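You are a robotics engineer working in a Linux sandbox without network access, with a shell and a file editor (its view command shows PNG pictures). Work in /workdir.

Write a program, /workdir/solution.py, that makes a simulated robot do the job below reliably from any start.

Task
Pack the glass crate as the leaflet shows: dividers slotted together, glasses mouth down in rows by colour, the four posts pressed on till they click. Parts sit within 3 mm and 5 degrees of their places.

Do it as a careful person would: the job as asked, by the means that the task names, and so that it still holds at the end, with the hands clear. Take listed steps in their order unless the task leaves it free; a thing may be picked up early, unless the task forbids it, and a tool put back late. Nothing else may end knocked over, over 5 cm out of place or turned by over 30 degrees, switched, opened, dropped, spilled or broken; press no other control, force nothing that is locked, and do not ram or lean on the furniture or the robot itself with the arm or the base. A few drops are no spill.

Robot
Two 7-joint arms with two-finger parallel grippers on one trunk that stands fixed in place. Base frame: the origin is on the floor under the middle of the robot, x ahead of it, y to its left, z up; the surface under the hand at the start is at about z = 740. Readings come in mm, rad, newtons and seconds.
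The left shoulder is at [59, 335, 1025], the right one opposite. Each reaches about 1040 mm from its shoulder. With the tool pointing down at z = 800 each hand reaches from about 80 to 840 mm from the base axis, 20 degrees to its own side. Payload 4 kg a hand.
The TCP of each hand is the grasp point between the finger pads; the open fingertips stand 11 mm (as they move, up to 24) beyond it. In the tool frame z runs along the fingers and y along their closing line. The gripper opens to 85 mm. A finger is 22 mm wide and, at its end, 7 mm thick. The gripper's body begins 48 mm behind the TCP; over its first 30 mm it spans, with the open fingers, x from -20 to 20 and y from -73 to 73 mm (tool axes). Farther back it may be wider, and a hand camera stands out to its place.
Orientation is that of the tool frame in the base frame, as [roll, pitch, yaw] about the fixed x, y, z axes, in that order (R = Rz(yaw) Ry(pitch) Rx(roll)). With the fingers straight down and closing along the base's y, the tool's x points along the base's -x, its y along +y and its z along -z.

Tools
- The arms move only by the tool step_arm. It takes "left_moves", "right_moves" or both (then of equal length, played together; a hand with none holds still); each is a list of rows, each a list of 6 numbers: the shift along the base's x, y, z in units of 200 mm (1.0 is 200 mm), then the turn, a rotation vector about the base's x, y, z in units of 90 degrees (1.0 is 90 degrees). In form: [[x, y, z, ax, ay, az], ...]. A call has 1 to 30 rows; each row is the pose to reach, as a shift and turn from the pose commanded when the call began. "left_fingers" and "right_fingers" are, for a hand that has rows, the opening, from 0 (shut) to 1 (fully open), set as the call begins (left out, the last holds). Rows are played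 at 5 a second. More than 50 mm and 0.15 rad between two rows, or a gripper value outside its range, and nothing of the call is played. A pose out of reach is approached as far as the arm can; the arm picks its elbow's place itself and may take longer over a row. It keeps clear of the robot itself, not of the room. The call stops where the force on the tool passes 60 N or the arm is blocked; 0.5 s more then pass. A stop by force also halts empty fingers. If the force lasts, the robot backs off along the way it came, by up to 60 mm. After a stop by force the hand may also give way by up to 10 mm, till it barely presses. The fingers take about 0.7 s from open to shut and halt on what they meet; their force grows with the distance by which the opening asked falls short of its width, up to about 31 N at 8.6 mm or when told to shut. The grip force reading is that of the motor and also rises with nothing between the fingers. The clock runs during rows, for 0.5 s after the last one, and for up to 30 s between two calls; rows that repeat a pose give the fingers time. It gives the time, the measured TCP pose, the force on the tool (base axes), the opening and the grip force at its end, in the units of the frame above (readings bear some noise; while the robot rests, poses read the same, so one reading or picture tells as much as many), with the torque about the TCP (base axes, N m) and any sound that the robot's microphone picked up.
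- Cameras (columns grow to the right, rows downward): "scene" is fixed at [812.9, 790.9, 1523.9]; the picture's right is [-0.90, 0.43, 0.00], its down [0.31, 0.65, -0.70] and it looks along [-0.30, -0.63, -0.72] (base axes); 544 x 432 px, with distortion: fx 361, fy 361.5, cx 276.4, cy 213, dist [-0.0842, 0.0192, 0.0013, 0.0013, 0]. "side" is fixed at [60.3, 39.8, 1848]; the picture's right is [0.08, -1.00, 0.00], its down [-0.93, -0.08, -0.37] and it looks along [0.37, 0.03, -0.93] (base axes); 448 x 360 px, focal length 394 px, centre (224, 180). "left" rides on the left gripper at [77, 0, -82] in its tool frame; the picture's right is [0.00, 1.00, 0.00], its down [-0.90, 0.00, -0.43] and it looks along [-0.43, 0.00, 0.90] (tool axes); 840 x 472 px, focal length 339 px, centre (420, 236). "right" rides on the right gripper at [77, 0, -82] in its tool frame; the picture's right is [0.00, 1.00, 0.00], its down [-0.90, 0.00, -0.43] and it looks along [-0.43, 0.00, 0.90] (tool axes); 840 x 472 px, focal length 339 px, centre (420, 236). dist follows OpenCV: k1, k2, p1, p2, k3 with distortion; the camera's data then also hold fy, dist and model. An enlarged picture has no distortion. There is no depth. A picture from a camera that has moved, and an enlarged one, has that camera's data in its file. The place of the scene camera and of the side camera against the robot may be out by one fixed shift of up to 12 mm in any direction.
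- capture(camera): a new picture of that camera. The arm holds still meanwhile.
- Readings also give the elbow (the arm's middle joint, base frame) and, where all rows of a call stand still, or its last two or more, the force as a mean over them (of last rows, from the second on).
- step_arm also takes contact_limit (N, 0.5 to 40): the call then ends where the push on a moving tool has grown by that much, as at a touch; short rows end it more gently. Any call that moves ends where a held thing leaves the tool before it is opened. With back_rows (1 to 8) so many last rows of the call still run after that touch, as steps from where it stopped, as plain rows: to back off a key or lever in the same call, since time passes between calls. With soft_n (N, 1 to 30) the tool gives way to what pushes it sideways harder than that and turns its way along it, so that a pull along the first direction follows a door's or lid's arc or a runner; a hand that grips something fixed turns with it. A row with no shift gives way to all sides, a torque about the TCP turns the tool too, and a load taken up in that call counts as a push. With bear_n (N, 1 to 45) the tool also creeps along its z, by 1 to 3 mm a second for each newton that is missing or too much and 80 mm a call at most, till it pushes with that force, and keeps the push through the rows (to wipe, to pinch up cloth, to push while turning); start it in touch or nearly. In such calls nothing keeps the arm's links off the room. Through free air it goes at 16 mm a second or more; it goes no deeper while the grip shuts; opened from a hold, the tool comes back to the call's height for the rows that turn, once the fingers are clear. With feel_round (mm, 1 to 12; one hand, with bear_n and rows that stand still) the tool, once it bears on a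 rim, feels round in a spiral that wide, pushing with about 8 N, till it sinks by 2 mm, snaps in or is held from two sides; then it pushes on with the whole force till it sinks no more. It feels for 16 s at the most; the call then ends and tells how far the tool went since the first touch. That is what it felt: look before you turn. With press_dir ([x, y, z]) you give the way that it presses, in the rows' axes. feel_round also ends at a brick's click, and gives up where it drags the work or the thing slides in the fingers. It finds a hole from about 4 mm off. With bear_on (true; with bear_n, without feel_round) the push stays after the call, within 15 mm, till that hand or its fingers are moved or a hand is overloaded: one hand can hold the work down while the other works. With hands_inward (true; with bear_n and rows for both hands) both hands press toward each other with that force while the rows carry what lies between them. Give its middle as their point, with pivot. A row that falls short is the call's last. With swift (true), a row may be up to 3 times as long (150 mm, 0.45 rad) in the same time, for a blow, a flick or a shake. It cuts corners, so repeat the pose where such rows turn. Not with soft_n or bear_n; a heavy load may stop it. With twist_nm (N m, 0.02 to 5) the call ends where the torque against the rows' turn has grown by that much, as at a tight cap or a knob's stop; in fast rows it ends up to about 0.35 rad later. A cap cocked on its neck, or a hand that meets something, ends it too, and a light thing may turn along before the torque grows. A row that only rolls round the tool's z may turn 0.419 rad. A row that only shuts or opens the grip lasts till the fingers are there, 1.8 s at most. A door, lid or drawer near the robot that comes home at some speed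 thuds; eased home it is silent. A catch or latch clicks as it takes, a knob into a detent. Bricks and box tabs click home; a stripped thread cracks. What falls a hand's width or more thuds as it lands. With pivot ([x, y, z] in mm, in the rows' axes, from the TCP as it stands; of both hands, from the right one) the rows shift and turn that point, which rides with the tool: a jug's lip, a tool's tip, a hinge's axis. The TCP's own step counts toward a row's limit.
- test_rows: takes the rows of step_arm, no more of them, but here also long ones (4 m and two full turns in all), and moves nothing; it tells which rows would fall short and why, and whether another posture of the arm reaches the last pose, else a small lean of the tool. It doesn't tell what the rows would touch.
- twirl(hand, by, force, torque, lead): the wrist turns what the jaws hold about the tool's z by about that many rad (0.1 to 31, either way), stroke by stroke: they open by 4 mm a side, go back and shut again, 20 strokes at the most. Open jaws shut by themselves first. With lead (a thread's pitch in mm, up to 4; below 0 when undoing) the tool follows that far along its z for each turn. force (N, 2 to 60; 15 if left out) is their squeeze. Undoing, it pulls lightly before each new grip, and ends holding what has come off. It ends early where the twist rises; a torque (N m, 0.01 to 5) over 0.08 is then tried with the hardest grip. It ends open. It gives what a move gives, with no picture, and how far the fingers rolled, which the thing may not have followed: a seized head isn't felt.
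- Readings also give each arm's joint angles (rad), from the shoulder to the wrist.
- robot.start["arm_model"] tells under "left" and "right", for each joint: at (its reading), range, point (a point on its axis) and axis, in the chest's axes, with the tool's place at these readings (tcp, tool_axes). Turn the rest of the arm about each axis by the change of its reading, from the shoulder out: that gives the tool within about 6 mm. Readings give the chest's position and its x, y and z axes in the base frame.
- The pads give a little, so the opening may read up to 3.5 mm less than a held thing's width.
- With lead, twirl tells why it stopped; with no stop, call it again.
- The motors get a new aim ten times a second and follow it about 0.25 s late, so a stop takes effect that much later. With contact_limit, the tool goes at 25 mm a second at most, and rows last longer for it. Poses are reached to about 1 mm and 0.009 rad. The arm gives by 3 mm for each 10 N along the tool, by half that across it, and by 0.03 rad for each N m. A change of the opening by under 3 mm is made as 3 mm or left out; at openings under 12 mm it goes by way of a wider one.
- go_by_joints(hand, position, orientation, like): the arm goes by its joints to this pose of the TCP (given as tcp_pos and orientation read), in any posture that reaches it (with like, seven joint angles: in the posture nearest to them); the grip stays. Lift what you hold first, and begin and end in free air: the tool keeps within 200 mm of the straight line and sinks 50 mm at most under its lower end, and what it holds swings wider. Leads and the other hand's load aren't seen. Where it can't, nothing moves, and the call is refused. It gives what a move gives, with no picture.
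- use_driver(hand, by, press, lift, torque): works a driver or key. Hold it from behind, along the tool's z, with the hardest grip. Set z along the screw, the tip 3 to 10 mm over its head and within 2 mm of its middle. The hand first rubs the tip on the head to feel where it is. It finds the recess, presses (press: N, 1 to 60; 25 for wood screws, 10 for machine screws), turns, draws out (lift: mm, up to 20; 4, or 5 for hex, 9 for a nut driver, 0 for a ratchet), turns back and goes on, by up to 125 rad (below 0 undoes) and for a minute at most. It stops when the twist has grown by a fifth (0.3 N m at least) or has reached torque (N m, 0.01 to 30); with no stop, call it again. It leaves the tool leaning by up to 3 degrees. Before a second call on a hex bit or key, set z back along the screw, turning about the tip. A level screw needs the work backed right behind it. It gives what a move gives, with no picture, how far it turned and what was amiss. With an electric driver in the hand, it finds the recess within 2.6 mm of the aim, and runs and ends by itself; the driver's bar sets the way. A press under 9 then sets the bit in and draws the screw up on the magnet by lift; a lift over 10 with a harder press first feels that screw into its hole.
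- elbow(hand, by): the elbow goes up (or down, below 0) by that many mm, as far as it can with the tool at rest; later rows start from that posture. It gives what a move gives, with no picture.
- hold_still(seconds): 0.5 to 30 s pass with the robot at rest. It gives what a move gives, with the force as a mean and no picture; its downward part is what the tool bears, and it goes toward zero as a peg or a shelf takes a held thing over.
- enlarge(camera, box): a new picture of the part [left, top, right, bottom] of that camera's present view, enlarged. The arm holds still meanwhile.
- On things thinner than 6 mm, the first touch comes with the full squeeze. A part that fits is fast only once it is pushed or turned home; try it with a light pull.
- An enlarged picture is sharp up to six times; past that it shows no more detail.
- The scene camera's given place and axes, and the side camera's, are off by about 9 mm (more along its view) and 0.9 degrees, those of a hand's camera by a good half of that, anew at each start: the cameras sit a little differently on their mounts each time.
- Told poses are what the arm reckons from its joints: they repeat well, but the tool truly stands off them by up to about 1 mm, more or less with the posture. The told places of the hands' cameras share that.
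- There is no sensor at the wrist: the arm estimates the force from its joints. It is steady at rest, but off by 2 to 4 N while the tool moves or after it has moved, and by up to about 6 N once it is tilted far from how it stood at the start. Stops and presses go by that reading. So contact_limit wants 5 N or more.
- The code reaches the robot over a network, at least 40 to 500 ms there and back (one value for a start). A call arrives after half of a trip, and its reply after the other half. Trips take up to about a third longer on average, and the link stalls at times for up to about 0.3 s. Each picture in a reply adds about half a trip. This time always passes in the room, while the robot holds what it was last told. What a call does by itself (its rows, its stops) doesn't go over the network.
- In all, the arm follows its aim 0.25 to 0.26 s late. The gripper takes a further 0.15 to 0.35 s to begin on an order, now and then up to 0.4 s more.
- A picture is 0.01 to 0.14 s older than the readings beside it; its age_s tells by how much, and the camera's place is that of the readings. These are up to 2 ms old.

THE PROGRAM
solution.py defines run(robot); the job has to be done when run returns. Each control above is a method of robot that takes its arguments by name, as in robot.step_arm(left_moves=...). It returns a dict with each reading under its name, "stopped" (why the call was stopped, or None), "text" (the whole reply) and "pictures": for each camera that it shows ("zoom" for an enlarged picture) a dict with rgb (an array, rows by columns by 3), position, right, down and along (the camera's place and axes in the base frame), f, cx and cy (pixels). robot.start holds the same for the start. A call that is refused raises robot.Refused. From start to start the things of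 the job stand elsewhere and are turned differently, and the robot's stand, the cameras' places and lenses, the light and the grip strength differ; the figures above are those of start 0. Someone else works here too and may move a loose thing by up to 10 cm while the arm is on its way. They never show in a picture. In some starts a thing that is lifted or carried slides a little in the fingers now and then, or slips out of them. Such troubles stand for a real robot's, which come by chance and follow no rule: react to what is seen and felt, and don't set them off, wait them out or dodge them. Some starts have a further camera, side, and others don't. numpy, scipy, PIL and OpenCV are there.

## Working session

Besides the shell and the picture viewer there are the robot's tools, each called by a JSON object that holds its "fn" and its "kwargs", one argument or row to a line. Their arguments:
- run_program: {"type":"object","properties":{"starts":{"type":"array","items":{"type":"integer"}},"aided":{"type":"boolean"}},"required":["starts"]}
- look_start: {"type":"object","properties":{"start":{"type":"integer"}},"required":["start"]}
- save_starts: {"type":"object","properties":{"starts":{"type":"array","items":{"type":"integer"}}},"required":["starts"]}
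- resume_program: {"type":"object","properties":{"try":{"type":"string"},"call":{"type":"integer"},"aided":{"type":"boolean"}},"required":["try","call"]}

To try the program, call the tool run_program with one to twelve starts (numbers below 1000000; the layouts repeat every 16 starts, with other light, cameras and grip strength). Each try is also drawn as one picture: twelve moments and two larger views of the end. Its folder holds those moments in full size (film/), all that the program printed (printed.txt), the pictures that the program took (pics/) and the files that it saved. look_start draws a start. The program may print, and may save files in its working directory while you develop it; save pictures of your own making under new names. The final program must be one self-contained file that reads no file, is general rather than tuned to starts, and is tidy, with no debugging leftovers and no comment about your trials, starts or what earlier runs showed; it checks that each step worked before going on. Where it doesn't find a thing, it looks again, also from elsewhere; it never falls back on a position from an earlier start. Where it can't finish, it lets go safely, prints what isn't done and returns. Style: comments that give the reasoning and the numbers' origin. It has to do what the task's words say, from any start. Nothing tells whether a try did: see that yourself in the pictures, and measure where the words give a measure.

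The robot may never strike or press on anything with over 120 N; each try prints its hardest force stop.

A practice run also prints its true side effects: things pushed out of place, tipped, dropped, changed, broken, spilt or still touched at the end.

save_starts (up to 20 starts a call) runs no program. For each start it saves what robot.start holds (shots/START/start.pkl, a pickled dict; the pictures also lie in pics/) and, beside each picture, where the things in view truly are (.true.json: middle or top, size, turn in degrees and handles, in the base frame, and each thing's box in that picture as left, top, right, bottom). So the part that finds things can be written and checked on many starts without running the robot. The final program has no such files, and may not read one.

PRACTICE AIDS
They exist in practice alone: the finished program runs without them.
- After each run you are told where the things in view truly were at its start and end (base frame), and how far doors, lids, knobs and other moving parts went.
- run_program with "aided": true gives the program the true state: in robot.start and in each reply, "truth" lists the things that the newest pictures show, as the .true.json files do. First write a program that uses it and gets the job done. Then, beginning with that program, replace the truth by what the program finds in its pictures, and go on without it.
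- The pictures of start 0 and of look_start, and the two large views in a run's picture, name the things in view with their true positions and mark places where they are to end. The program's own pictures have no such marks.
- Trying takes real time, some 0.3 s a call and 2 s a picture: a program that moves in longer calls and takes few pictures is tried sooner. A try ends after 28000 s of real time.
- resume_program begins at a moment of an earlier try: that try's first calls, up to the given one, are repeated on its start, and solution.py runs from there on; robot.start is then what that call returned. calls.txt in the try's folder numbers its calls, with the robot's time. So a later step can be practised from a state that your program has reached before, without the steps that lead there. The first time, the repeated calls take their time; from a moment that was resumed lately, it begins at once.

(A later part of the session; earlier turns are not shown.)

```bash
cd /workdir && cat dev/p1*.py dev/p2*.py dev/p3*.py
```

```text
"""Packs the glass crate: dividers, glasses by colour, stacking posts.

Lengths are in mm, angles in degrees, forces in N, and places in the base frame
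unless a comment says otherwise.
"""
import itertools

import cv2
import numpy as np
from scipy.spatial.transform import Rotation

# ---------------------------------------------------------------------------
# The robot (from its data sheet, and from pictures of one hand by the other)
# ---------------------------------------------------------------------------
TABLE = 740.0
FULLY_OPEN = 85.0
SHOULDER = {"left": np.array([59.0, 335.0, 1025.0]), "right": np.array([59.0, -335.0, 1025.0])}
WRIST_BACK = 310.0          # wrist joint to TCP, by the arm's model
CAMERA_PLACE = np.array([77.0, 0.0, -81.0])                       # tool frame
CAMERA_AXES = np.array([[0.0, 1.0, 0.0], [-0.9024, 0.0, -0.431], [-0.431, 0.0, 0.9024]])
PAD_HALF_WIDTH = 11.0
PAD_LENGTH = 37.5
UP = np.array([0.0, 0.0, 1.0])


class Setback(Exception):
    """A step didn't work; it may be tried again."""


def turn_z(angle):
    c, s = np.cos(np.radians(angle)), np.sin(np.radians(angle))
    return np.array([[c, -s, 0.0], [s, c, 0.0], [0.0, 0.0, 1.0]])


def turn_y(angle):
    c, s = np.cos(np.radians(angle)), np.sin(np.radians(angle))
    return np.array([[c, 0.0, s], [0.0, 1.0, 0.0], [-s, 0.0, c]])


def turned_by(vector):
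    return Rotation.from_rotvec(vector, degrees=True).as_matrix()


def heading(angle):
    """The level unit vector at this angle from the base's x."""
    return turn_z(angle)[:, 0]


def bearing(vector):
    return np.degrees(np.arctan2(vector[1], vector[0]))


def wrapped(angle, period=360.0):
    return (angle + period / 2) % period - period / 2


def unit(vectors):
    return vectors / np.maximum(np.linalg.norm(vectors, axis=-1, keepdims=True), 1e-9)


def apart(a, b):
    """The level distance between two places."""
    return float(np.hypot(a[0] - b[0], a[1] - b[1]))


def tool_axes(yaw, tilt=0.0):
    """The tool pointing down, its camera looking toward `yaw`. A tilt above 0 swings the
    fingers toward that side about their closing line, which puts the camera low."""
    return turn_z(yaw) @ turn_y(-tilt) @ np.diag([-1.0, 1.0, -1.0])


def fingertip(opening):
    """How far the tips stand beyond the TCP: 11 mm open and 24 mm shut, on a 57 mm link."""
    return 24.2 - 57.0 + np.sqrt(57.0 ** 2 - (opening / 2 - 5.5) ** 2)


# ---------------------------------------------------------------------------
# Pictures, and fitting the edges of a known shape to them
#
# A shape's edges are an array of N x 3 x 3: for each sample its place, its
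# direction (zero if it is hidden), and the way to its brighter side (zero if
# either may be brighter).
# ---------------------------------------------------------------------------
def line(start, end, count, brighter=(0.0, 0.0, 0.0)):
    start, end = np.array(start, float), np.array(end, float)
    edges = np.empty((count, 3, 3))
    edges[:, 0] = np.linspace(start, end, count)
    edges[:, 1] = unit(end - start)
    edges[:, 2] = brighter
    return edges


def arc(centre, radius, angles, inside=0.0):
    """Samples of a level circle; `inside` is 1 where the inside is the brighter side."""
    a = np.radians(angles)
    out = np.stack([np.cos(a), np.sin(a), 0 * a], axis=1)
    along = np.stack([-np.sin(a), np.cos(a), 0 * a], axis=1)
    return np.stack([np.asarray(centre, float) + radius * out, along, -inside * out], axis=1)


def placed(edges, axes, origin):
    edges = edges @ axes.T
    edges[:, 0] += origin
    return edges


def box_corners(xs, ys, zs):
    return np.array(list(itertools.product(xs, ys, zs)), float)


def pick(image, uv):
    """Values at picture places; a pixel's middle lies at its index plus a half."""
    uv = np.asarray(uv, np.float32).reshape(uv.shape[0], -1, 2) - np.float32(0.5)
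    return cv2.remap(image, uv, None, cv2.INTER_LINEAR, borderMode=cv2.BORDER_REPLICATE)


def edge_strength(step, signed):
    """The rise of the first channel where the brighter side is known, else any change."""
    return np.where(signed, np.maximum(step[..., 0], 0.0), np.linalg.norm(step, axis=-1))


class View:
    """A picture of a hand's camera, tied to the pose that the tool had."""

    def __init__(self, picture, tcp, axes, opening, mount):
        self.rgb = np.ascontiguousarray(picture["rgb"])
        self.focus = picture["f"]
        self.middle = np.array([picture["cx"], picture["cy"]], float)
        self.tcp, self.axes, self.opening = tcp, axes, opening
        self.channels = {}
        self.remount(mount)
        self.unveil()

    def remount(self, mount):
        """`mount` is the camera's shift (tool axes) and turn (its own axes) from nominal."""
        self.eye = self.tcp + self.axes @ (CAMERA_PLACE + mount[:3])
        self.to_camera = turned_by(mount[3:6]) @ CAMERA_AXES @ self.axes.T

    def project(self, points):
        q = (points - self.eye) @ self.to_camera.T
        return self.middle + self.focus * q[..., :2] / np.maximum(q[..., 2:], 1.0)

    def from_tool(self, points):
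        return points @ self.axes.T + self.tcp

    def unveil(self):
        """Counts the whole picture as seen, but for its border."""
        self.clear = np.zeros(self.rgb.shape[:2], np.uint8)
        self.clear[4:-4, 4:-4] = 1

    def veil(self, points, margin=3):
        """Counts what lies behind the hull of these points as unseen."""
        hull = cv2.convexHull(np.clip(self.project(points), -3000, 3000).astype(np.int32))
        cv2.fillConvexPoly(self.clear, hull, 0)
        cv2.polylines(self.clear, [hull], True, 0, 2 * margin)

    def veil_fingers(self):
        """Each finger as four boxes: pad, its back, the knuckle and the links to the palm."""
        self.unveil()
        half, tip = self.opening / 2, fingertip(self.opening)
        for side in (-1, 1):
            for x, y, z in (((-11, 11), (0, 8), (-38, 0)), ((-9, 9), (7, 14), (-45, -4)),
                            ((-16, 16), (0, 22), (-60, -34)), ((-20, 20), (12, 48), (-75, -42))):
                corners = box_corners(x, side * (half + np.array(y)), tip + np.array(z))
                self.veil(self.from_tool(corners))
        self.veil(self.from_tool(box_corners((-20, 20), (-60, 60), (-62, -48))))
        return self

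    def sees(self, uv):
        rows, columns = self.clear.shape
        u = np.clip(uv[..., 0], 0, columns - 1).astype(int)
        v = np.clip(uv[..., 1], 0, rows - 1).astype(int)
        return self.clear[v, u] > 0

    def channel(self, name):
        """The picture as CIE Lab ("lab"), or as the logarithms of red over green and of green
        over blue ("hue"), which shade doesn't change; 50 of those make a factor of e."""
        if name not in self.channels:
            rgb = cv2.GaussianBlur(self.rgb.astype(np.float32), (0, 0), 0.7)
            if name == "lab":
                image = cv2.cvtColor(rgb / 255, cv2.COLOR_RGB2Lab) * np.float32([1, 1.5, 1.5])
            else:
                image = np.ascontiguousarray(-50 * np.diff(np.log(rgb + 8), axis=-1))
            self.channels[name] = image
        return self.channels[name]

    def normals(self, edges):
        """The samples' picture places, their normals toward the brighter side, and whether
        that side is known."""
        uv = self.project(edges[:, 0])
        along = unit(self.project(edges[:, 0] + 0.2 * edges[:, 1]) - uv)
        normal = along[:, ::-1] * [1.0, -1.0]
        toward = self.project(edges[:, 0] + 0.2 * edges[:, 2]) - uv
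        normal[(normal * toward).sum(axis=1) < 0] *= -1
        return uv, normal, edges[:, 2].any(axis=1)

    def find_edges(self, edges, channel, reach):
        """For each sample the best edge within `reach` px across it, nearer ones preferred."""
        uv, normal, signed = self.normals(edges)
        offsets = np.arange(-reach - 1, reach + 1.01, 0.5)
        across = uv[:, None] + normal[:, None] * offsets[:, None]
        along = normal[:, None, ::-1] * [1.0, -1.0]
        profile = sum(pick(self.channel(channel), across + k * along) for k in (-1.5, 0, 1.5)) / 3
        strength = edge_strength(profile[:, 2:] - profile[:, :-2], signed[:, None])
        before, here, after = strength[:, :-2], strength[:, 1:-1], strength[:, 2:]
        offsets = offsets[2:-2]
        merit = here * (here > before) * (here >= after) * np.exp(-(offsets / reach) ** 2)
        n, best = np.arange(len(uv)), merit.argmax(axis=1)
        a, b, c = before[n, best], here[n, best], after[n, best]
        offset = offsets[best] + 0.5 * np.clip(0.5 * (a - c) / np.minimum(a - 2 * b + c, -1e-6), -1, 1)
        seen = self.sees(uv) & edges[:, 1].any(axis=1)
        return uv + normal * offset[:, None], normal, seen & (merit[n, best] > 0.9), seen

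    def score_shifts(self, edges, channel, shifts, blur=1.0):
        """How well the picture bears out these edges (0 to 1) when moved by each shift."""
        key = (channel, blur)
        if key not in self.channels:
            image = cv2.GaussianBlur(self.channel(channel), (0, 0), blur)
            self.channels[key] = [cv2.Sobel(image, -1, *d, scale=blur / 8) for d in ((1, 0), (0, 1))]
        dx, dy = self.channels[key]
        edges = edges[edges[:, 1].any(axis=1)]
        _, normal, signed = self.normals(edges)
        normal = normal.astype(np.float32)
        scores = []
        for part in np.array_split(shifts, len(shifts) // 4000 + 1):
            uv = self.project(edges[None, :, 0] + part[:, None])
            rise = edge_strength(pick(dx, uv) * normal[:, :1] + pick(dy, uv) * normal[:, 1:], signed)
            # Strong edges saturate, so that many weak ones beat a few strong; what is
            # out of sight counts like a faint edge.
            scores.append(np.where(self.sees(uv), rise / (rise + 1.5), 0.2).mean(axis=1))
        return np.concatenate(scores)


def grid(*spans):
    """All combinations of (half range, step) for each axis."""
    steps = [np.arange(-(half // step), half // step + 1) * step for half, step in spans]
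    return np.stack(np.meshgrid(*steps, indexing="ij"), axis=-1).reshape(-1, len(spans)).astype(float)


def fit_edges(views, model, guess, spread, channel="lab", reaches=(4, 3, 2, 2)):
    """Adjusts the numbers of model(numbers, view) until its edges lie on the pictures' edges.

    `spread` is how far each number may be off the guess. Returns the numbers and the
    share of the visible samples that lie within a pixel of an edge."""
    x, guess = np.array(guess, float), np.array(guess, float)
    prior = 1.0 / np.square(spread)
    share = 0.0
    for reach in reaches:
        misses, slopes, visible = [], [], 0
        for view in views:
            found, normal, good, seen = view.find_edges(model(x, view), channel, reach)

            def miss(numbers):
                points = model(numbers, view)[:, 0]
                return ((view.project(points) - found) * normal).sum(axis=1)[good]

            nudged = np.array([miss(x + 0.01 * e) for e in np.eye(len(x))]).T
            misses.append(miss(x))
            slopes.append((nudged - misses[-1][:, None]) / 0.01)
            visible += seen.sum()
        misses, slopes = np.concatenate(misses), np.concatenate(slopes)
        step = np.zeros(len(x))
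        for scale in np.geomspace(reach, reach / 4, 6):       # Cauchy weights, drawn ever tighter
            weight = 1.0 / (1.0 + ((misses + slopes @ step) / scale) ** 2)
            weighted = slopes.T * weight
            step = np.linalg.solve(weighted @ slopes + np.diag(prior),
                                   prior * (guess - x) - weighted @ misses)
        x += step
        share = (np.abs(misses + slopes @ step) < 1.0).sum() / max(visible, 0.25 * len(found))
    return x, share


# ---------------------------------------------------------------------------
# The crate, and setting the hand cameras right by it and by the fingers
#
# A crate's pose is (x, y, yaw, z of its foot). In its own frame the label is on
# the wall at -y. Its measures were taken from close pictures.
# ---------------------------------------------------------------------------
WALL_INNER, WALL_OUTER, WALL_TOP = 95.1, 103.6, 46.3
BOSS_AT, BOSS_RADIUS, BOSS_TOP, PEG_TOP = 105.8, 12.0, 46.4, 57.0
FLOOR, GUIDE_AT, CELL_PITCH = 6.7, 32.0, 64.0


def crate_shape():
    """The rim, the guide ribs beside each divider, and the corner bosses with their pegs."""
    corner = np.array([BOSS_AT, BOSS_AT, 0.0])
    side = [line((-88, y, WALL_TOP), (88, y, WALL_TOP), 30) for y in (WALL_INNER, WALL_OUTER)]
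    side += [arc(corner + BOSS_TOP * UP, BOSS_RADIUS, np.linspace(-60, 150, 18)),
             arc(corner + PEG_TOP * UP, 3.3, np.arange(0, 360, 60))]
    for x in (-GUIDE_AT - 5.4, -GUIDE_AT + 5.4, GUIDE_AT - 5.4, GUIDE_AT + 5.4):
        side.append(line((x, WALL_INNER - 3.5, WALL_TOP), (x, WALL_INNER - 1.0, WALL_TOP), 3))
    return np.concatenate([placed(np.concatenate(side), turn_z(a), 0.0) for a in (0, 90, 180, 270)])


CRATE_EDGES = crate_shape()


def in_crate(crate, point):
    """A point of the crate's frame, in the base frame."""
    return np.asarray(point, float) @ turn_z(crate[2]).T + [crate[0], crate[1], crate[3]]


def crate_edges(crate, view=None):
    return placed(CRATE_EDGES, turn_z(crate[2]), [crate[0], crate[1], crate[3]])


def plan_points(centre, yaw, half, step, z):
    """A square of level points about `centre`, indexed along the turned x, then y."""
    a, b = np.meshgrid(*(np.arange(-half, half + s / 2, s) for s in np.broadcast_to(step, 2)), indexing="ij")
    return np.stack([a, b, 0 * a], axis=-1) @ turn_z(yaw).T + [centre[0], centre[1], z]


def search_crate(view, centre, span, foot):
    """The likeliest crate within `span` of `centre`, at any yaw, by its square rim: a band
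    that is brighter than the inside next to it and has some edge outside."""
    step = 1.5
    inner, outer = int(round(WALL_INNER / step)), int(round(WALL_OUTER / step))
    best = (-1.0, None)
    for yaw in np.arange(-45.0, 45.0, 1.5):
        points = plan_points(centre, yaw, span + 110, step, foot + WALL_TOP)
        uv = view.project(points)
        plan, seen = pick(view.channel("lab"), uv), view.sees(uv)
        total = 0.0
        for axis in (0, 1):
            rise = np.gradient(plan, axis=axis)
            length = (113, 1) if axis == 0 else (1, 113)      # 170 mm of a wall

            def along_wall(strength):
                return cv2.blur(np.where(seen, strength / (strength + 1.5), 0.15), length)

            any_edge = along_wall(np.linalg.norm(rise, axis=-1))
            for way in (1, -1):
                brighter = along_wall(np.maximum(way * rise[..., 0], 0.0))
                total = total + np.sqrt(np.maximum(np.roll(brighter, -way * inner, axis)
                                                   * np.roll(any_edge, -way * outer, axis), 0))
        total, points = total[outer:-outer, outer:-outer], points[outer:-outer, outer:-outer]
        at = np.unravel_index(total.argmax(), total.shape)
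        if total[at] > best[0]:
            best = (total[at], np.array([points[at][0], points[at][1], yaw, foot]))
    return best[1]


def fit_crate(view, guess, span=6.0):
    """The crate's pose from one picture, within `span` of a guess. A groove halves the rim, so
    a fit 4 mm off can look fair: the guess stands unless the search finds clearly better."""
    shifts = grid((span, 1.0), (span, 1.0), (0, 1))
    best = (-1.0, guess)
    for turn in (0.0, -0.8, 0.8, -1.6, 1.6):
        turned = guess + [0, 0, turn, 0]
        scores = view.score_shifts(crate_edges(turned), "lab", shifts)
        if scores.max() > best[0]:
            best = (scores.max(), turned + np.insert(shifts[scores.argmax()], 2, 0.0))
    near, far = (fit_edges([view], crate_edges, start, (2, 2, 1, 0.7), reaches=(3, 2.5, 2)) for start in (guess, best[1]))
    return far if far[1] > near[1] + 0.04 else near


def fit_peg(view, crate, corner):
    """Where the peg at this corner (crate frame) is, from its own edges and its boss's."""
    peg = np.concatenate([arc(BOSS_TOP * UP, BOSS_RADIUS, np.arange(0, 360, 8)),
                          arc(PEG_TOP * UP, 3.3, np.arange(0, 360, 20))])
    rim = CRATE_EDGES[np.linalg.norm(CRATE_EDGES[:, 0, :2] - corner[:2], axis=1) < 60]
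    edges = placed(np.concatenate([placed(peg, np.eye(3), corner * [1, 1, 0]), rim]),
                   turn_z(crate[2]), in_crate(crate, (0, 0, 0)))
    shift, share = fit_edges([view], lambda x, _: placed(edges, np.eye(3), np.r_[x, 0]), (0, 0), (1, 1), reaches=(4, 3, 2))
    return in_crate(crate, corner) + np.r_[shift, 0], share


def label_redness(view, crate):
    """How much redder the middle of the wall at -y is than its sides, or None if that wall
    isn't in view. The label is 90 by 24 mm, and half of it is white letters."""
    if unit(view.eye - in_crate(crate, (0, -100, 22))) @ heading(crate[2] - 90) < np.sin(np.radians(20)):
        return None
    redness = []
    for xs in (np.arange(-43, 44, 2), np.r_[-80:-54:2, 56:81:2]):
        uv = view.project(in_crate(crate, box_corners(xs, [-99.5], np.arange(12, 31, 2))))
        if view.sees(uv).mean() < 0.6:
            return None
        redness.append(pick(view.channel("hue"), uv)[view.sees(uv), 0, 0])
    return np.percentile(redness[0], 75) - np.median(redness[1])


def finger_shape():
    """The edges of the fully open pads, tool frame. Each has a light strip on the side that
    faces the camera, between black rubber and the black finger: it shows on any background."""
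    x, face, inner, outer, back, tip = 10.55, 42.4, 44.3, 49.5, -25.8, 10.8
    finger = np.concatenate([
        line((x, inner, back + 2), (x, inner, tip - 6), 14, (0, 1, 0)),
        line((x, outer, back + 2), (x, outer, tip - 14), 12, (0, -1, 0)),
        line((x, inner + 1, back), (x, outer - 1, back), 6, (0, 0, 1)),
        line((-x, face, back + 6), (-x, face, tip - 6), 10),
        line((-6, face, tip), (6, face, tip), 6),
        line((x - 1.4, inner + 0.5, tip - 0.6), (x - 1.4, outer - 1, tip - 0.6), 6)])
    return np.concatenate([finger, finger * [1, -1, 1]])


FINGER_EDGES = finger_shape()


def finger_edges(view):
    return placed(FINGER_EDGES, view.axes, view.tcp)


MOUNT_SPREAD = (8, 8, 12, 0.6, 0.6, 0.6)


def mount_by_fingers(views):
    """The camera's mount from where the open fingers show in its pictures. The mount is
    good to about 5 mm across the view and 12 mm along it, so the search spans 3 times that."""
    for view in views:
        view.remount(np.zeros(6))
        view.unveil()
    shift = np.zeros(3)
    for shifts, blur in ((grid((16, 1.0), (16, 1.0), (36, 3.0)), 2.0),
                         (grid((1.5, 0.3), (1.5, 0.3), (4, 1.0)), 1.0)):
        shifts = shift + shifts @ CAMERA_AXES
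        scores = sum(view.score_shifts(finger_edges(view), "lab", -shifts @ view.axes.T, blur)
                     for view in views)
        shift = shifts[scores.argmax()]

    def model(mount, view):
        view.remount(mount)
        return finger_edges(view)

    return fit_edges(views, model, np.r_[shift, 0, 0, 0], MOUNT_SPREAD)


def mount_by_crate(views, mount, crate):
    """The mount and the crate together. Pictures from different sides part the camera's errors
    from the crate's place, and the fingers give the camera's height."""
    def model(numbers, view):
        view.remount(numbers[:6])
        return crate_edges(numbers[6:])

    numbers, share = fit_edges(views, model, np.r_[mount, crate], (0.7, 0.7, 0.4, 0.3, 0.3, 0.3, 5, 5, 2, 0.7),
                               reaches=(6, 4, 3, 2, 2))
    return numbers[:6], numbers[6:], share
```

```bash
cd /workdir && cat dev/p4*.py
```

```text
# ---------------------------------------------------------------------------
# The parts: their shapes, and finding them
#
# A part's own z is up when it is packed, and its origin the middle of its foot.
# The measures were taken from close pictures.
# ---------------------------------------------------------------------------
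TRAY = TABLE + 8.0          # the floor of both trays
RED = 33.0                  # hue: posts measure 45 and more, the pink tray and orange glasses up to 27
DIVIDER_LENGTH, DIVIDER_THICKNESS, DIVIDER_HEIGHT = 188.0, 4.0, 36.0
GLASS_MOUTH, GLASS_BASE, GLASS_RIM_AT, GLASS_HEIGHT = 27.0, 21.2, 64.5, 66.0    # radii, heights
POST_RADIUS, POST_BODY, PIN_RADIUS, POST_HEIGHT = 11.0, 33.0, 4.9, 41.0


def cone_outline(eye, low, high, count):
    """The outline of a cone about z between two (height, radius) rings, as seen from `eye`:
    its two sides, and each ring where a face that is seen meets one that isn't."""
    slope = (high[1] - low[1]) / (high[0] - low[0])
    facing = (low[1] + slope * (eye[2] - low[0])) / max(np.hypot(eye[0], eye[1]), 1e-6)
    half = np.degrees(np.arccos(np.clip(facing, -1, 1)))     # of the mantle that is seen
    parts = []
    for angle in bearing(eye) + np.array([-half, half]):
        out = heading(angle)
        side = line(low[1] * out + low[0] * UP, high[1] * out + high[0] * UP, count + 2, -out)[1:-1]
        side[:, 1] *= abs(facing) < 1
        parts.append(side)
    angles = np.linspace(0, 360, 2 * count, endpoint=False)
    on_seen_mantle = np.abs(wrapped(angles - bearing(eye))) < half
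    for (height, radius), end_seen, inward in ((low, eye[2] < low[0], 1), (high, eye[2] > high[0], -1)):
        ring = arc(height * UP, radius, angles, 1.0)
        ring[:, 2, 2] = inward
        ring[:, 1] *= (on_seen_mantle != end_seen)[:, None]
        parts.append(ring)
    return np.concatenate(parts)


def unsigned(edges):
    return edges * np.array([1.0, 1.0, 0.0])[:, None]


def glass_base_shape(eye):
    """The thick base shows as a strongly coloured disc, whatever lies behind it."""
    return arc(GLASS_RIM_AT * UP, GLASS_BASE, np.arange(0, 360, 7.5))


def glass_shape(eye):
    """The base, its inner face that shows through it, and the outline."""
    outline = cone_outline(eye, (0.0, GLASS_MOUTH), (GLASS_RIM_AT, GLASS_BASE), 16)[:-32]
    return np.concatenate([glass_base_shape(eye), arc(58.0 * UP, 18.25, np.arange(0, 360, 15)), unsigned(outline)])


def post_shape(eye):
    """The body and the pin on top of it, whose last mm is bevelled."""
    body = cone_outline(eye, (0.0, POST_RADIUS), (POST_BODY, POST_RADIUS), 12)
    pin = cone_outline(eye, (POST_BODY, PIN_RADIUS), (POST_HEIGHT - 1.0, PIN_RADIUS), 6)
    for edges, radius, low, high in ((pin, POST_RADIUS, 0.0, POST_BODY), (body, PIN_RADIUS, POST_BODY, POST_HEIGHT)):
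        # Where one lies before or behind the other there is red on both sides.
        ray = edges[:, None, 0] + unit(eye - edges[:, None, 0]) * np.arange(-44.0, 45.0)[:, None]
        inside = (np.hypot(ray[..., 0], ray[..., 1]) < radius) & (ray[..., 2] > low) & (ray[..., 2] < high)
        edges[inside.any(axis=1), 1] = 0
    return np.concatenate([body, pin])


def divider_shape(eye):
    """The top's outline, and the foot and ends of the face that is seen."""
    x, y, z = DIVIDER_LENGTH / 2, DIVIDER_THICKNESS / 2, DIVIDER_HEIGHT
    near = np.copysign(y, eye[1])
    face = np.concatenate([line((4 - x, near, 0), (x - 4, near, 0), 20)]
                          + [line((end, near, 4), (end, near, z - 2), 6) for end in (-x, x)])
    face[:, 1] *= abs(eye[1]) > 0.08 * np.linalg.norm(eye)
    return np.concatenate([line((2 - x, side, z), (x - 2, side, z), 40) for side in (-y, y)]
                          + [line((end, -1, z), (end, 1, z), 6) for end in (-x, x)] + [face])


class Part:
    """A divider, glass or post: what it is, and its origin and axes in some frame."""

    def __init__(self, kind, colour, origin, axes):
        self.kind, self.colour = kind, colour
        self.origin, self.axes = np.array(origin, float), axes
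        self.share = 0.0

    def at(self, point):
        return self.origin + np.asarray(point, float) @ self.axes.T

    def moved(self, origin, axes=None):
        return Part(self.kind, self.colour, origin, self.axes if axes is None else axes)

    @property
    def name(self):
        return f"{self.colour} {self.kind}"

    @property
    def middle(self):
        return self.at(UP * {"divider": DIVIDER_HEIGHT, "glass": GLASS_HEIGHT, "post": POST_BODY}[self.kind] / 2)

    @property
    def lean(self):
        return float(np.degrees(np.arccos(np.clip(self.axes[2, 2], -1, 1))))

    def edges(self, view, shape=None):
        shape = shape or {"divider": divider_shape, "glass": glass_shape, "post": post_shape}[self.kind]
        return placed(shape((view.eye - self.origin) @ self.axes), self.axes, self.origin)

    def skin(self):
        """Points of its surface, some 6 mm apart, to keep a hand clear of."""
        if self.kind == "divider":
            return self.at(box_corners(np.linspace(-94, 94, 32), (-2, 2), np.linspace(0, DIVIDER_HEIGHT, 5)))
        if self.kind == "glass":
            rings = [(h, np.interp(h, (0, GLASS_RIM_AT), (GLASS_MOUTH, GLASS_BASE))) for h in (0, 22, 44, 55, 66)] + [(66, 11)]
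        else:
            rings = [(h, POST_RADIUS) for h in (0, 8, 16, 24, 32)] + [(0, 5), (41, PIN_RADIUS)]
        return self.at(np.concatenate([arc(h * UP, r, np.arange(0, 360, 20))[:, 0] for h, r in rings]))

    def within(self, origin, axes):
        """The same part, told in the frame that has this origin and these axes."""
        return self.moved((self.origin - origin) @ axes, axes.T @ self.axes)

    def out_of(self, origin, axes):
        return self.moved(origin + axes @ self.origin, axes @ self.axes)

    def sought(self, view, shifts, turns, frame=np.eye(3), shape=None, channel="lab"):
        """The best of these shifts and turns, for a start too far off for `fitted`."""
        best = (-1.0, self)
        for turn in turns:
            turned = self.nudged(np.r_[0, 0, 0, turn], frame)
            edges = turned.edges(view, shape)
            scores = view.score_shifts(unsigned(edges) if channel == "lab" else edges, channel, shifts @ frame.T)
            if scores.max() > best[0]:
                best = (scores.max(), turned.moved(turned.origin + frame @ shifts[scores.argmax()]))
        return best[1]

    def nudged(self, numbers, frame):
        """Shifted, and turned about its middle, by six numbers in the axes of `frame`."""
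        turn = turned_by(frame @ numbers[3:])
        return self.moved(self.middle + frame @ numbers[:3] + turn @ (self.origin - self.middle), turn @ self.axes)

    def fitted(self, views, spread, frame=np.eye(3), shape=None, reaches=(4, 3, 2, 2)):
        """The part moved onto the pictures' edges; its `share` tells how well it lies on them."""
        numbers, share = fit_edges(views, lambda x, view: unsigned(self.nudged(x, frame).edges(view, shape)),
                                   np.zeros(6), spread, reaches=reaches)
        part = self.nudged(numbers, frame)
        part.share = share
        return part


def lying_axes(angle):
    """Of a post on its side, with its pin toward this angle."""
    return turn_z(angle) @ turn_y(90.0)


def peaks(score, floor, spacing):
    """The indices of the local highs of a map that are above `floor`, best first."""
    highs = cv2.dilate(score, cv2.getStructuringElement(cv2.MORPH_ELLIPSE, (2 * spacing + 1,) * 2))
    found = np.argwhere((score >= highs) & (score > floor))
    return [tuple(i) for i in found[np.argsort(-score[tuple(found.T)])]]


def median_at(views, points, channel):
    """The median colour at these points over the pictures that show them."""
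    seen = np.concatenate([pick(view.channel(channel), uv)[:, 0][view.sees(uv)]
                           for view in views for uv in [view.project(points)]])
    return np.median(seen, axis=0) if len(seen) else np.zeros(seen.shape[1])


def glass_colour(views, glass):
    """Measured hues: green (-22, 24), orange (20, 31), blue (-12, -17); grey is near (0, 0)
    and the table near (12, 14). The strongest picture counts, as glare whitens the base."""
    points = glass.at(arc(GLASS_HEIGHT * UP, 13.0, np.arange(0, 360, 30))[:, 0])
    hue = max((median_at([view], points, "hue") for view in views), key=np.linalg.norm)
    names = {"green": (-22.0, 24.0), "orange": (20.0, 31.0), "blue": (-12.0, -17.0)}
    name = min(names, key=lambda n: np.linalg.norm(hue - names[n]))
    return name if np.linalg.norm(hue - names[name]) < 0.7 * np.linalg.norm(names[name]) else None


def on_best_floor(views, glass):
    """The glass fitted on the table and on a tray, whichever is better. A lower one looks
    the same farther along the line of sight."""
    top = glass.at([GLASS_RIM_AT * UP])
    ray = sum((view.sees(view.project(top)) + 0.01) * unit(top[0] - view.eye) for view in views)
    return max((glass.moved(glass.origin + ray * (foot - glass.origin[2]) / ray[2])
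                .fitted(views, (3, 3, 0.1, 0.01, 0.01, 0.01), reaches=(5, 3, 2, 2)) for foot in (TABLE, TRAY)),
               key=lambda fit: fit.share)


def find_glasses(views, centre, span, feet=(TABLE, TRAY)):
    """Upturned glasses by the ring of their base, which is a circle in a level plan."""
    step, angles = 1.5, np.radians(np.arange(0, 360, 15))
    ring = np.stack([np.cos(angles), np.sin(angles)], axis=1)
    candidates = []
    for foot in feet:
        points = plan_points(centre, 0.0, span + 25, step, foot + GLASS_RIM_AT)
        total, count = 0.0, 0.0
        for view in views:
            uv = view.project(points)
            plan, seen = cv2.GaussianBlur(pick(view.channel("lab"), uv), (0, 0), 0.7), view.sees(uv)
            dx, dy = np.gradient(plan, axis=(0, 1))
            for c, s in ring[:len(ring) // 2].astype(np.float32):
                # An edge along the ring counts for it, one across it against.
                rise = np.linalg.norm(c * dx + s * dy, axis=-1) - np.linalg.norm(c * dy - s * dx, axis=-1)
                rise = np.where(seen, rise / (np.abs(rise) + 1.5), 0)
                for way in (1, -1):
                    shift = tuple(np.round(-way * GLASS_BASE / step * np.array([c, s])).astype(int))
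                    total = total + np.roll(rise, shift, (0, 1))
                    count = count + np.roll(seen, shift, (0, 1))
        inner = (slice(16, -16),) * 2
        score = (total / np.maximum(count + 0.15 * len(ring), len(ring)))[inner].astype(np.float32)
        candidates += [(score[i], points[inner][i] - GLASS_RIM_AT * UP) for i in peaks(score, 0.45, 8)[:30]]
    glasses = []
    for score, origin in sorted(candidates, key=lambda c: -c[0]):
        if all(apart(origin, other.origin) > 44 for other in glasses):
            glass = Part("glass", None, origin, np.eye(3))
            glass = glass.fitted(views, (3, 3, 2, 0.01, 0.01, 0.01), shape=glass_base_shape, reaches=(3, 2))
            glass.colour = glass_colour(views, glass)
            if glass.colour and glass.share > 0.6:
                glass = on_best_floor(views, glass)
                glass.score = score  #D
                # A mouth, seen from one side only, can pass for a base; it has no outline.
                if glass.share > 0.36:
                    glasses.append(glass)
    return glasses


class Tray:
    """The pink tray that the dividers stand on, as the rectangle round what is pink."""

    def __init__(self, views, centre, span):
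        points = plan_points(centre, 0.0, span, 2.0, TRAY + 2)
        pink = share_of_views(views, points, lambda hue: (hue[..., 0] > hue[..., 1] + 7) & (hue[..., 0] < RED))
        pink = (pink > 0.5).astype(np.uint8)
        for step, size in ((cv2.MORPH_OPEN, 3), (cv2.MORPH_CLOSE, 9), (cv2.MORPH_OPEN, 15)):
            pink = cv2.morphologyEx(pink, step, np.ones((size, size)))
        patches, labels, sizes, _ = cv2.connectedComponentsWithStats(pink)
        if patches < 2:
            raise Setback("the dividers' tray wasn't found")
        patch = points[labels == 1 + sizes[1:, cv2.CC_STAT_AREA].argmax()]
        middle, size, yaw = cv2.minAreaRect(patch[:, :2].astype(np.float32))
        self.origin, self.axes = np.r_[middle, TRAY], turn_z(wrapped(yaw, 90))
        self.half = np.array(size if abs(wrapped(yaw, 180)) < 45 else size[::-1]) / 2

    def floor_at(self, place):
        inside = np.abs((place - self.origin) @ self.axes)[:2] < self.half
        return TRAY if inside.all() else TABLE

    def skin(self):
        """Its rim, 6 mm over its floor, and the leaflet's stand, which leans away behind it."""
        x, y = self.half - 1.5
        rim = [box_corners((-x, x), np.arange(-y, y, 5), [6]), box_corners(np.arange(-x, x, 5), (-y, y), [6])]
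        leaflet = [box_corners([x + 0.3 * z], np.arange(-y - 100, y + 100, 20), [z]) for z in range(20, 260, 20)]
        return self.origin + np.concatenate(rim + leaflet) @ self.axes.T


def share_of_views(views, points, test):
    """For each point, the share of the pictures that show it whose hue there passes the test."""
    passed, count = 0.0, 0.0
    for view in views:
        uv = view.project(points)
        passed, count = passed + view.sees(uv) * test(pick(view.channel("hue"), uv)), count + view.sees(uv)
    return (passed / np.maximum(count, 1)).astype(np.float32)


def divider_colour(views, divider):
    """By the picture with the least glare: white is over 1.2 times as light as the ground
    beside it, and black under 0.6 times."""
    face, ground = (divider.at(box_corners(np.arange(-60, 61, 8), ys, zs))
                    for ys, zs in (([0], (12, 20, 28)), ((-25, 25), [0])))
    dark = [median_at([view], face, "lab")[0] < 0.9 * median_at([view], ground, "lab")[0]
            for view in views if view.sees(view.project(face)).mean() > 0.3]
    return "black" if any(dark) else "white"


def find_dividers(views, centre, span, yaws, floor_at):
    """Upright dividers. From any side a divider is a band that is less red than the tray or
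    table before its foot and beyond its top; a shadow is as red as they are."""
    step, candidates = 1.5, []
    for yaw, foot in itertools.product(yaws, (TABLE, TRAY)):
        across = heading(yaw + 90)
        points = plan_points(centre, yaw, span + 95, (4 * step, step), foot)
        total, count = 0.0, 0.0
        for view in views:
            toward = np.sign((view.eye - points) @ across)[..., None] * across
            uvs = [view.project(points + offset) for offset in
                   (14 * UP, 33 * UP, DIVIDER_HEIGHT * UP - 5.5 * toward, 5.5 * toward)]
            low, high, beyond, before = (pick(view.channel("lab"), uv)[..., 1] for uv in uvs)
            seen = view.sees(uvs[2]) & view.sees(uvs[3])
            contrast = np.minimum(before - low, beyond - high) / np.maximum(np.maximum(before, beyond), 10)
            total, count = total + seen * np.clip(contrast, -0.1, 0.5), count + seen
        score = cv2.blur((total / np.maximum(count, 1.5)).astype(np.float32), (1, int(DIVIDER_LENGTH / step / 4)),
                         borderType=cv2.BORDER_CONSTANT)
        candidates += [(score[i], points[i], yaw) for i in peaks(score, 0.25, 6)[:8] if floor_at(points[i]) == foot]
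    dividers = []
    for score, origin, yaw in sorted(candidates, key=lambda c: -c[0]):
        if all(abs((origin - other.origin) @ other.axes[:, 1]) > 20 or apart(origin, other.origin) > 190 for other in dividers):
            divider = Part("divider", None, origin, turn_z(yaw))
            divider = divider.fitted(views, (4, 1.5, 0.5, 0.01, 0.01, 1.5), divider.axes)
            divider.colour = divider_colour(views, divider)
            divider.score = score  #D
            dividers.append(divider)
    return [divider for divider in dividers if divider.share > 0.45]


def post_gap(a, b):
    """The distance between the axes of two posts' bodies; at 22 mm they touch side to side."""
    along = np.linspace(POST_RADIUS - 2, POST_BODY - POST_RADIUS + 2, 5)[:, None] * UP
    return np.linalg.norm(a.at(along)[:, None] - b.at(along), axis=-1).min()


def post_scores(views, post, shifts=np.zeros((1, 3))):
    """Edges of hue tell a post from shadows and rims; edges of any kind hold where glare pales it."""
    return np.mean([view.score_shifts(edges, channel, shifts) for view in views for outline in [post.edges(view)]
                    for edges, channel in ((outline, "hue"), (unsigned(outline), "lab"))], axis=0)


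def settled_post(views, post):
    """The post fitted on its floor, with the pin at the end where it fits better."""
    if post.lean < 45:
        return post.fitted(views, (2, 2, 0.5, 0.01, 0.01, 0.01), reaches=(3, 2))
    ends = []
    for way in (post, post.nudged(np.array([0, 0, 0, 0, 0, 180.0]), np.eye(3))):
        shifts = grid((1, 1), (1, 1), (8, 1)) @ way.axes.T * [1, 1, 0]
        way = way.moved(way.origin + shifts[post_scores(views, way, shifts).argmax()])
        ends.append(way.fitted(views, (2, 2, 0.5, 0.5, 0.5, 8), reaches=(3, 2, 2)))
    return max(ends, key=lambda end: end.share + post_scores(views, end)[0])


def find_posts(views, centre, span, floor_at):
    """Posts, lying or standing. Only places near something red can hold one."""
    points = plan_points(centre, 0.0, span, 2.0, TRAY + POST_RADIUS - 2)
    red = cv2.blur(share_of_views(views, points, lambda hue: hue[..., 0] > RED), (7, 7)) > 0.28
    patches, labels = cv2.connectedComponents(cv2.dilate(red.astype(np.uint8), np.ones((5, 5))))
    candidates = []
    for patch in range(1, patches):
        places = points[labels == patch]
        places[:, 2] = [floor_at(place) for place in places]
        middle = places.mean(axis=0)
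        poses = [Part("post", "red", middle, np.eye(3))]
        poses += [Part("post", "red", middle + POST_RADIUS * UP - POST_BODY / 2 * heading(a), lying_axes(a))
                  for a in np.arange(0, 360, 12)]
        for pose in poses:
            scores = post_scores(views, pose, places - middle)
            for i in np.argsort(-scores)[:len(places) // 40]:
                candidates.append((scores[i], pose.moved(pose.origin + places[i] - middle)))
    tried = []
    for score, post in sorted(candidates, key=lambda c: -c[0]):
        if score > 0.35 and all(post_gap(post, other) > 18 for other in tried):
            post = settled_post(views, post)
            post.score = post_scores(views, post)[0]  #D
            tried.append(post)
    # Posts score 0.6 and more, red print on the leaflet up to 0.45.
    return [post for post in tried if post_scores(views, post)[0] > 0.52]
```

```bash
cd /workdir && cat dev/p5*.py
```

```text
# ---------------------------------------------------------------------------
# Moving a hand
# ---------------------------------------------------------------------------
UPPER_ARM, FOREARM = 421.0, 314.0
TRAVEL_HEIGHT = 900.0       # a held glass hangs 64 mm lower and still clears the others
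WIDTH = {"divider": DIVIDER_THICKNESS, "glass": 46.5, "post": 2 * POST_RADIUS}      # where they are held


class Dropped(Setback):
    """What the hand held has left it."""


class Hand:
    """One arm. The tool's stand is told as a yaw about its own axis and a lean (a rotation
    vector) from straight down. The yaw counts on through the wrist's one turn of travel,
    whose middle is where the camera looks back at the shoulder."""

    def __init__(self, robot, side):
        self.robot, self.side = robot, side
        self.mount = np.zeros(6)
        self.held = None            # the part in the fingers, in the tool's frame
        self.clicks = 0
        self.yaw = 0.0
        self.read(robot.start)

    def read(self, reply):
        self.reply = reply
        self.tcp = np.array(reply[self.side + "_tcp_pos"], float)
        self.axes = Rotation.from_euler("xyz", reply[self.side + "_orientation"]).as_matrix()
        self.opening = reply[self.side + "_width"]
        self.force = np.array(reply[self.side + "_force"], float)
        self.joints = reply[self.side + "_joint angles"]
        along = self.axes[:, 2]
        self.lean = unit(np.cross(along, UP)) * np.degrees(np.arccos(np.clip(-along[2], -1, 1)))
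        self.yaw += wrapped(bearing(-turned_by(-self.lean) @ self.axes[:, 0]) - self.yaw)
        self.clicks += any(line.startswith("heard") and ("snap" in line or "click" in line)
                           for line in reply["text"].splitlines())
        if self.held and self.opening < 0.5 * WIDTH[self.held.kind]:
            part, self.held = self.held, None
            raise Dropped(f"the {part.name} slipped out of the fingers")
        return reply

    def middle_yaw(self, place):
        return bearing(np.asarray(place) - SHOULDER[self.side]) + 180.0

    def within_travel(self, yaw, place):
        middle = self.middle_yaw(place)
        return middle + wrapped(yaw - middle)

    def wrist(self, place, axes):
        """From the shoulder to the wrist joint."""
        return np.asarray(place) - WRIST_BACK * axes[:, 2] - SHOULDER[self.side]

    def strain(self, place, yaw, tilt=0.0):
        """How awkward a pose is: 0 well inside the arm's range, 1 or more at its limits."""
        axes = tool_axes(yaw, tilt)
        reach = self.wrist(place, axes)
        distance = np.linalg.norm(reach)
        if not 250 < distance < UPPER_ARM + FOREARM:
            return 9.0
        out = reach / distance
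        foot = (distance ** 2 + UPPER_ARM ** 2 - FOREARM ** 2) / (2 * distance)
        elbow = foot * out + np.sqrt(UPPER_ARM ** 2 - foot ** 2) * unit(UP - out[2] * out)
        bend = np.degrees(np.arccos(unit(reach - elbow) @ axes[:, 2]))
        roll = abs(wrapped(yaw - self.middle_yaw(place)))
        # The elbow folds to 243 mm, the wrist bends by 117 degrees and rolls by 175; a wall
        # stands at the table's right end.
        return max(0.0, (distance - 660) / 55, (340 - distance) / 65, (bend - 95) / 17, (roll - 120) / 45,
                   (-500 - SHOULDER[self.side][1] - reach[1]) / 70)

    def unwind(self):
        """Brings the arm, high over the table, into the posture with the elbow up and the rolling
        joints amid their travel. Its mirror image has the same elbow but meets their stops."""
        home = np.array([450.0, 0.9 * SHOULDER[self.side][1], 1090.0])
        self.rise(home[2])
        try:
            self.read(self.robot.go_by_joints(hand=self.side, position=home.tolist(), orientation=[np.pi, 0.0, 0.0],
                                              like=[0.0, 0.1, 0.0, 1.5, 0.0, 1.5, 0.0]))
        except self.robot.Refused:
            self.go(home, self.middle_yaw(home), 0.0)
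        self.yaw = self.within_travel(self.yaw, self.tcp)

    @property
    def wound_up(self):
        return max(abs(self.joints[0]), abs(self.joints[2])) > 1.5

    def play(self, poses, opening=None, **options):
        """One call of step_arm. The rows are counted from the pose as read, while the robot
        counts from the pose last commanded: that takes out what the last move left over."""
        rows = [[*((place - self.tcp) / 200).tolist(),
                 *(Rotation.from_matrix(axes @ self.axes.T).as_rotvec(degrees=True) / 90).tolist()]
                for place, axes in poses]
        options[self.side + "_moves"] = rows
        if opening is not None:
            options[self.side + "_fingers"] = float(np.clip(opening / FULLY_OPEN, 0, 1))
        return self.read(self.robot.step_arm(**options))

    def play_freely(self, poses, opening=None):
        # 22 rows keep a call's turn under half a turn, which a rotation vector can hold.
        for part in np.array_split(np.arange(len(poses)), (len(poses) + 21) // 22):
            reply = self.play([poses[i] for i in part], opening)
            if reply["stopped"] or "out of reach" in reply["text"]:
                raise Setback(f"the {self.side} arm didn't get there ({reply['stopped'] or 'out of reach'})")

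    def path(self, place, yaw, tilt, step):
        """Poses from here to there that start and end gently. TCP and wrist go straight, but
        bend outward where the wrist would pass closer to the shoulder than the elbow folds."""
        lean = -tilt * heading(yaw + 90)
        nearest = min(300.0, *(np.hypot(*self.wrist(*end)[:2]) for end in
                               ((self.tcp, self.axes), (place, tool_axes(yaw, tilt)))))

        def pose(share):
            axes = turned_by(self.lean + share * (lean - self.lean)) @ tool_axes(self.yaw + share * (yaw - self.yaw))
            point = self.tcp + share * (place - self.tcp)
            out = self.wrist(point, axes) * [1, 1, 0]
            return point + unit(out) * max(0.0, nearest - np.linalg.norm(out)), axes

        shares = np.linspace(0, 1, 41)
        points, axes = map(np.array, zip(*map(pose, shares)))
        turns = np.degrees(Rotation.from_matrix(axes[1:] @ axes[:-1].transpose(0, 2, 1)).magnitude())
        rows = np.r_[0, np.cumsum(np.maximum(np.linalg.norm(np.diff(points, axis=0), axis=1) / step, turns / 7.5) + 1e-6)]
        return [pose(share) for share in np.interp(gentle_shares(rows[-1]) * rows[-1], rows, shares)]

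    def go(self, place, yaw, tilt, opening=None, step=45.0, rest=0):
        """A move through free air."""
        place = np.array(place, float)
        poses = self.path(place, self.within_travel(yaw, place), tilt, step)
        self.play_freely(poses + poses[-1:] * rest, opening)

    def pose_at(self, place, yaw, tilt, step=45.0):
        """Like `go`, and then takes out what is left: moves end up to 1 mm and 0.5 degrees off."""
        self.go(place, yaw, tilt, step=step, rest=2)
        if np.linalg.norm(self.tcp - place) > 0.5:
            self.go(place, yaw, tilt, rest=1)

    def rise(self, height=TRAVEL_HEIGHT, step=45.0):
        way = height - self.tcp[2]
        if way > 1:
            self.play_freely([(self.tcp + share * way * UP, self.axes) for share in gentle_shares(way / step)])

    def travel(self, place, yaw, tilt, opening=None):
        """Up, across and down to `place`."""
        self.rise()
        self.go([place[0], place[1], max(place[2], TRAVEL_HEIGHT)], yaw, tilt, opening)
        self.go(place, yaw, tilt, rest=2)

    def feel(self, way, limit=8.0, step=2.5):
        """Goes by `way` and tells whether a touch stopped it. The arm follows 0.25 s late and
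        gives 0.3 mm a newton, so each mm of `step` adds up to 4 N to a touch."""
        places = np.linspace(self.tcp, self.tcp + way, int(np.ceil(np.linalg.norm(way) / step)) + 1)[1:]
        for part in np.array_split(places, (len(places) + 29) // 30):
            if self.play([(place, self.axes) for place in part], contact_limit=limit)["stopped"]:
                return True
        return False

    def feel_round(self, width, push):
        """Searches in a spiral for the way down, and pushes on when it has found it."""
        self.play([(self.tcp, self.axes)] * 2, bear_n=push, feel_round=width, press_dir=[0.0, 0.0, -1.0])

    def grip(self, opening):
        self.play([(self.tcp, self.axes)] * 2, opening)

    def let_go(self, opening):
        """Opens the fingers and rises off the part, which it returns as it was left."""
        part, self.held = self.held.out_of(self.tcp, self.axes), None
        self.grip(opening)
        self.rise(self.tcp[2] + 45, step=15)
        return part

    def look(self):
        picture = self.robot.capture(camera=self.side)["pictures"][self.side]
        return View(picture, self.tcp, self.axes, self.opening, self.mount).veil_fingers()

    def look_from(self, eye, yaw, tilt=0.0):
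        """Brings the camera to `eye` and takes a picture once the arm is at rest."""
        self.rise()
        self.go(eye - tool_axes(yaw, tilt) @ CAMERA_PLACE, yaw, tilt, None if self.held else FULLY_OPEN, rest=2)
        return self.look()

    def look_at(self, place, height, yaw, back=70.0, leeway=30.0):
        """A picture of a place from `height` over it and `back` before it, with the yaw and
        tilt near this one that suit the arm best."""
        eye = np.asarray(place) + height * UP - back * heading(yaw)

        def cost(angles):
            return (3 * self.strain(eye - tool_axes(*angles) @ CAMERA_PLACE, *angles)
                    + abs(angles[0] - yaw) / 60 + abs(angles[1]) / 30)

        options = itertools.product(yaw + np.linspace(-leeway, leeway, 7), (0, -10, 10, -20, 20))
        return self.look_from(eye, *min(options, key=cost))


def gentle_shares(rows):
    """How far along a move of this many full rows each row is, with short ones at both ends."""
    pace = np.r_[0.4, np.ones(int(np.ceil(rows)) - 1), 0.7, 0.3] if rows > 1 else np.array([0.6, 0.4])
    return np.cumsum(pace) / pace.sum()


def hand_clearance(tcp, axes, opening, points):
    """The distance from the hand, taken as boxes, to the nearest of these points."""
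    half, tip = opening / 2, fingertip(opening)
    boxes = np.array([((-11, half, tip - 38), (11, half + 7, tip)),               # pad
                      ((-9, half + 7, tip - 45), (9, half + 14, tip - 10)),       # its back
                      ((-16, half, tip - 60), (16, half + 24, tip - 34)),         # knuckle
                      ((-20, 0, -78), (20, half + 36, tip - 48)),                 # links
                      ((-40, 0, -150), (40, 45, -78)),                            # body
                      ((-57, 0, -125), (-30, 25, -85)),                           # cable box
                      ((55, 0, -170), (103, 48, -82)),                            # camera
                      ((-48, 0, -330), (60, 48, -150))])                          # wrist
    local = (points - tcp) @ axes
    local[:, 1] = np.abs(local[:, 1])
    local = local[(local[:, 1] < 90) & (np.abs(local[:, 0] - 20) < 100) & (local[:, 2] < 40)]
    outside = np.maximum(boxes[:, None, 0] - local, local - boxes[:, None, 1])
    return (np.linalg.norm(np.maximum(outside, 0), axis=-1) + np.minimum(outside.max(axis=-1), 0)).min(initial=15.0)
```

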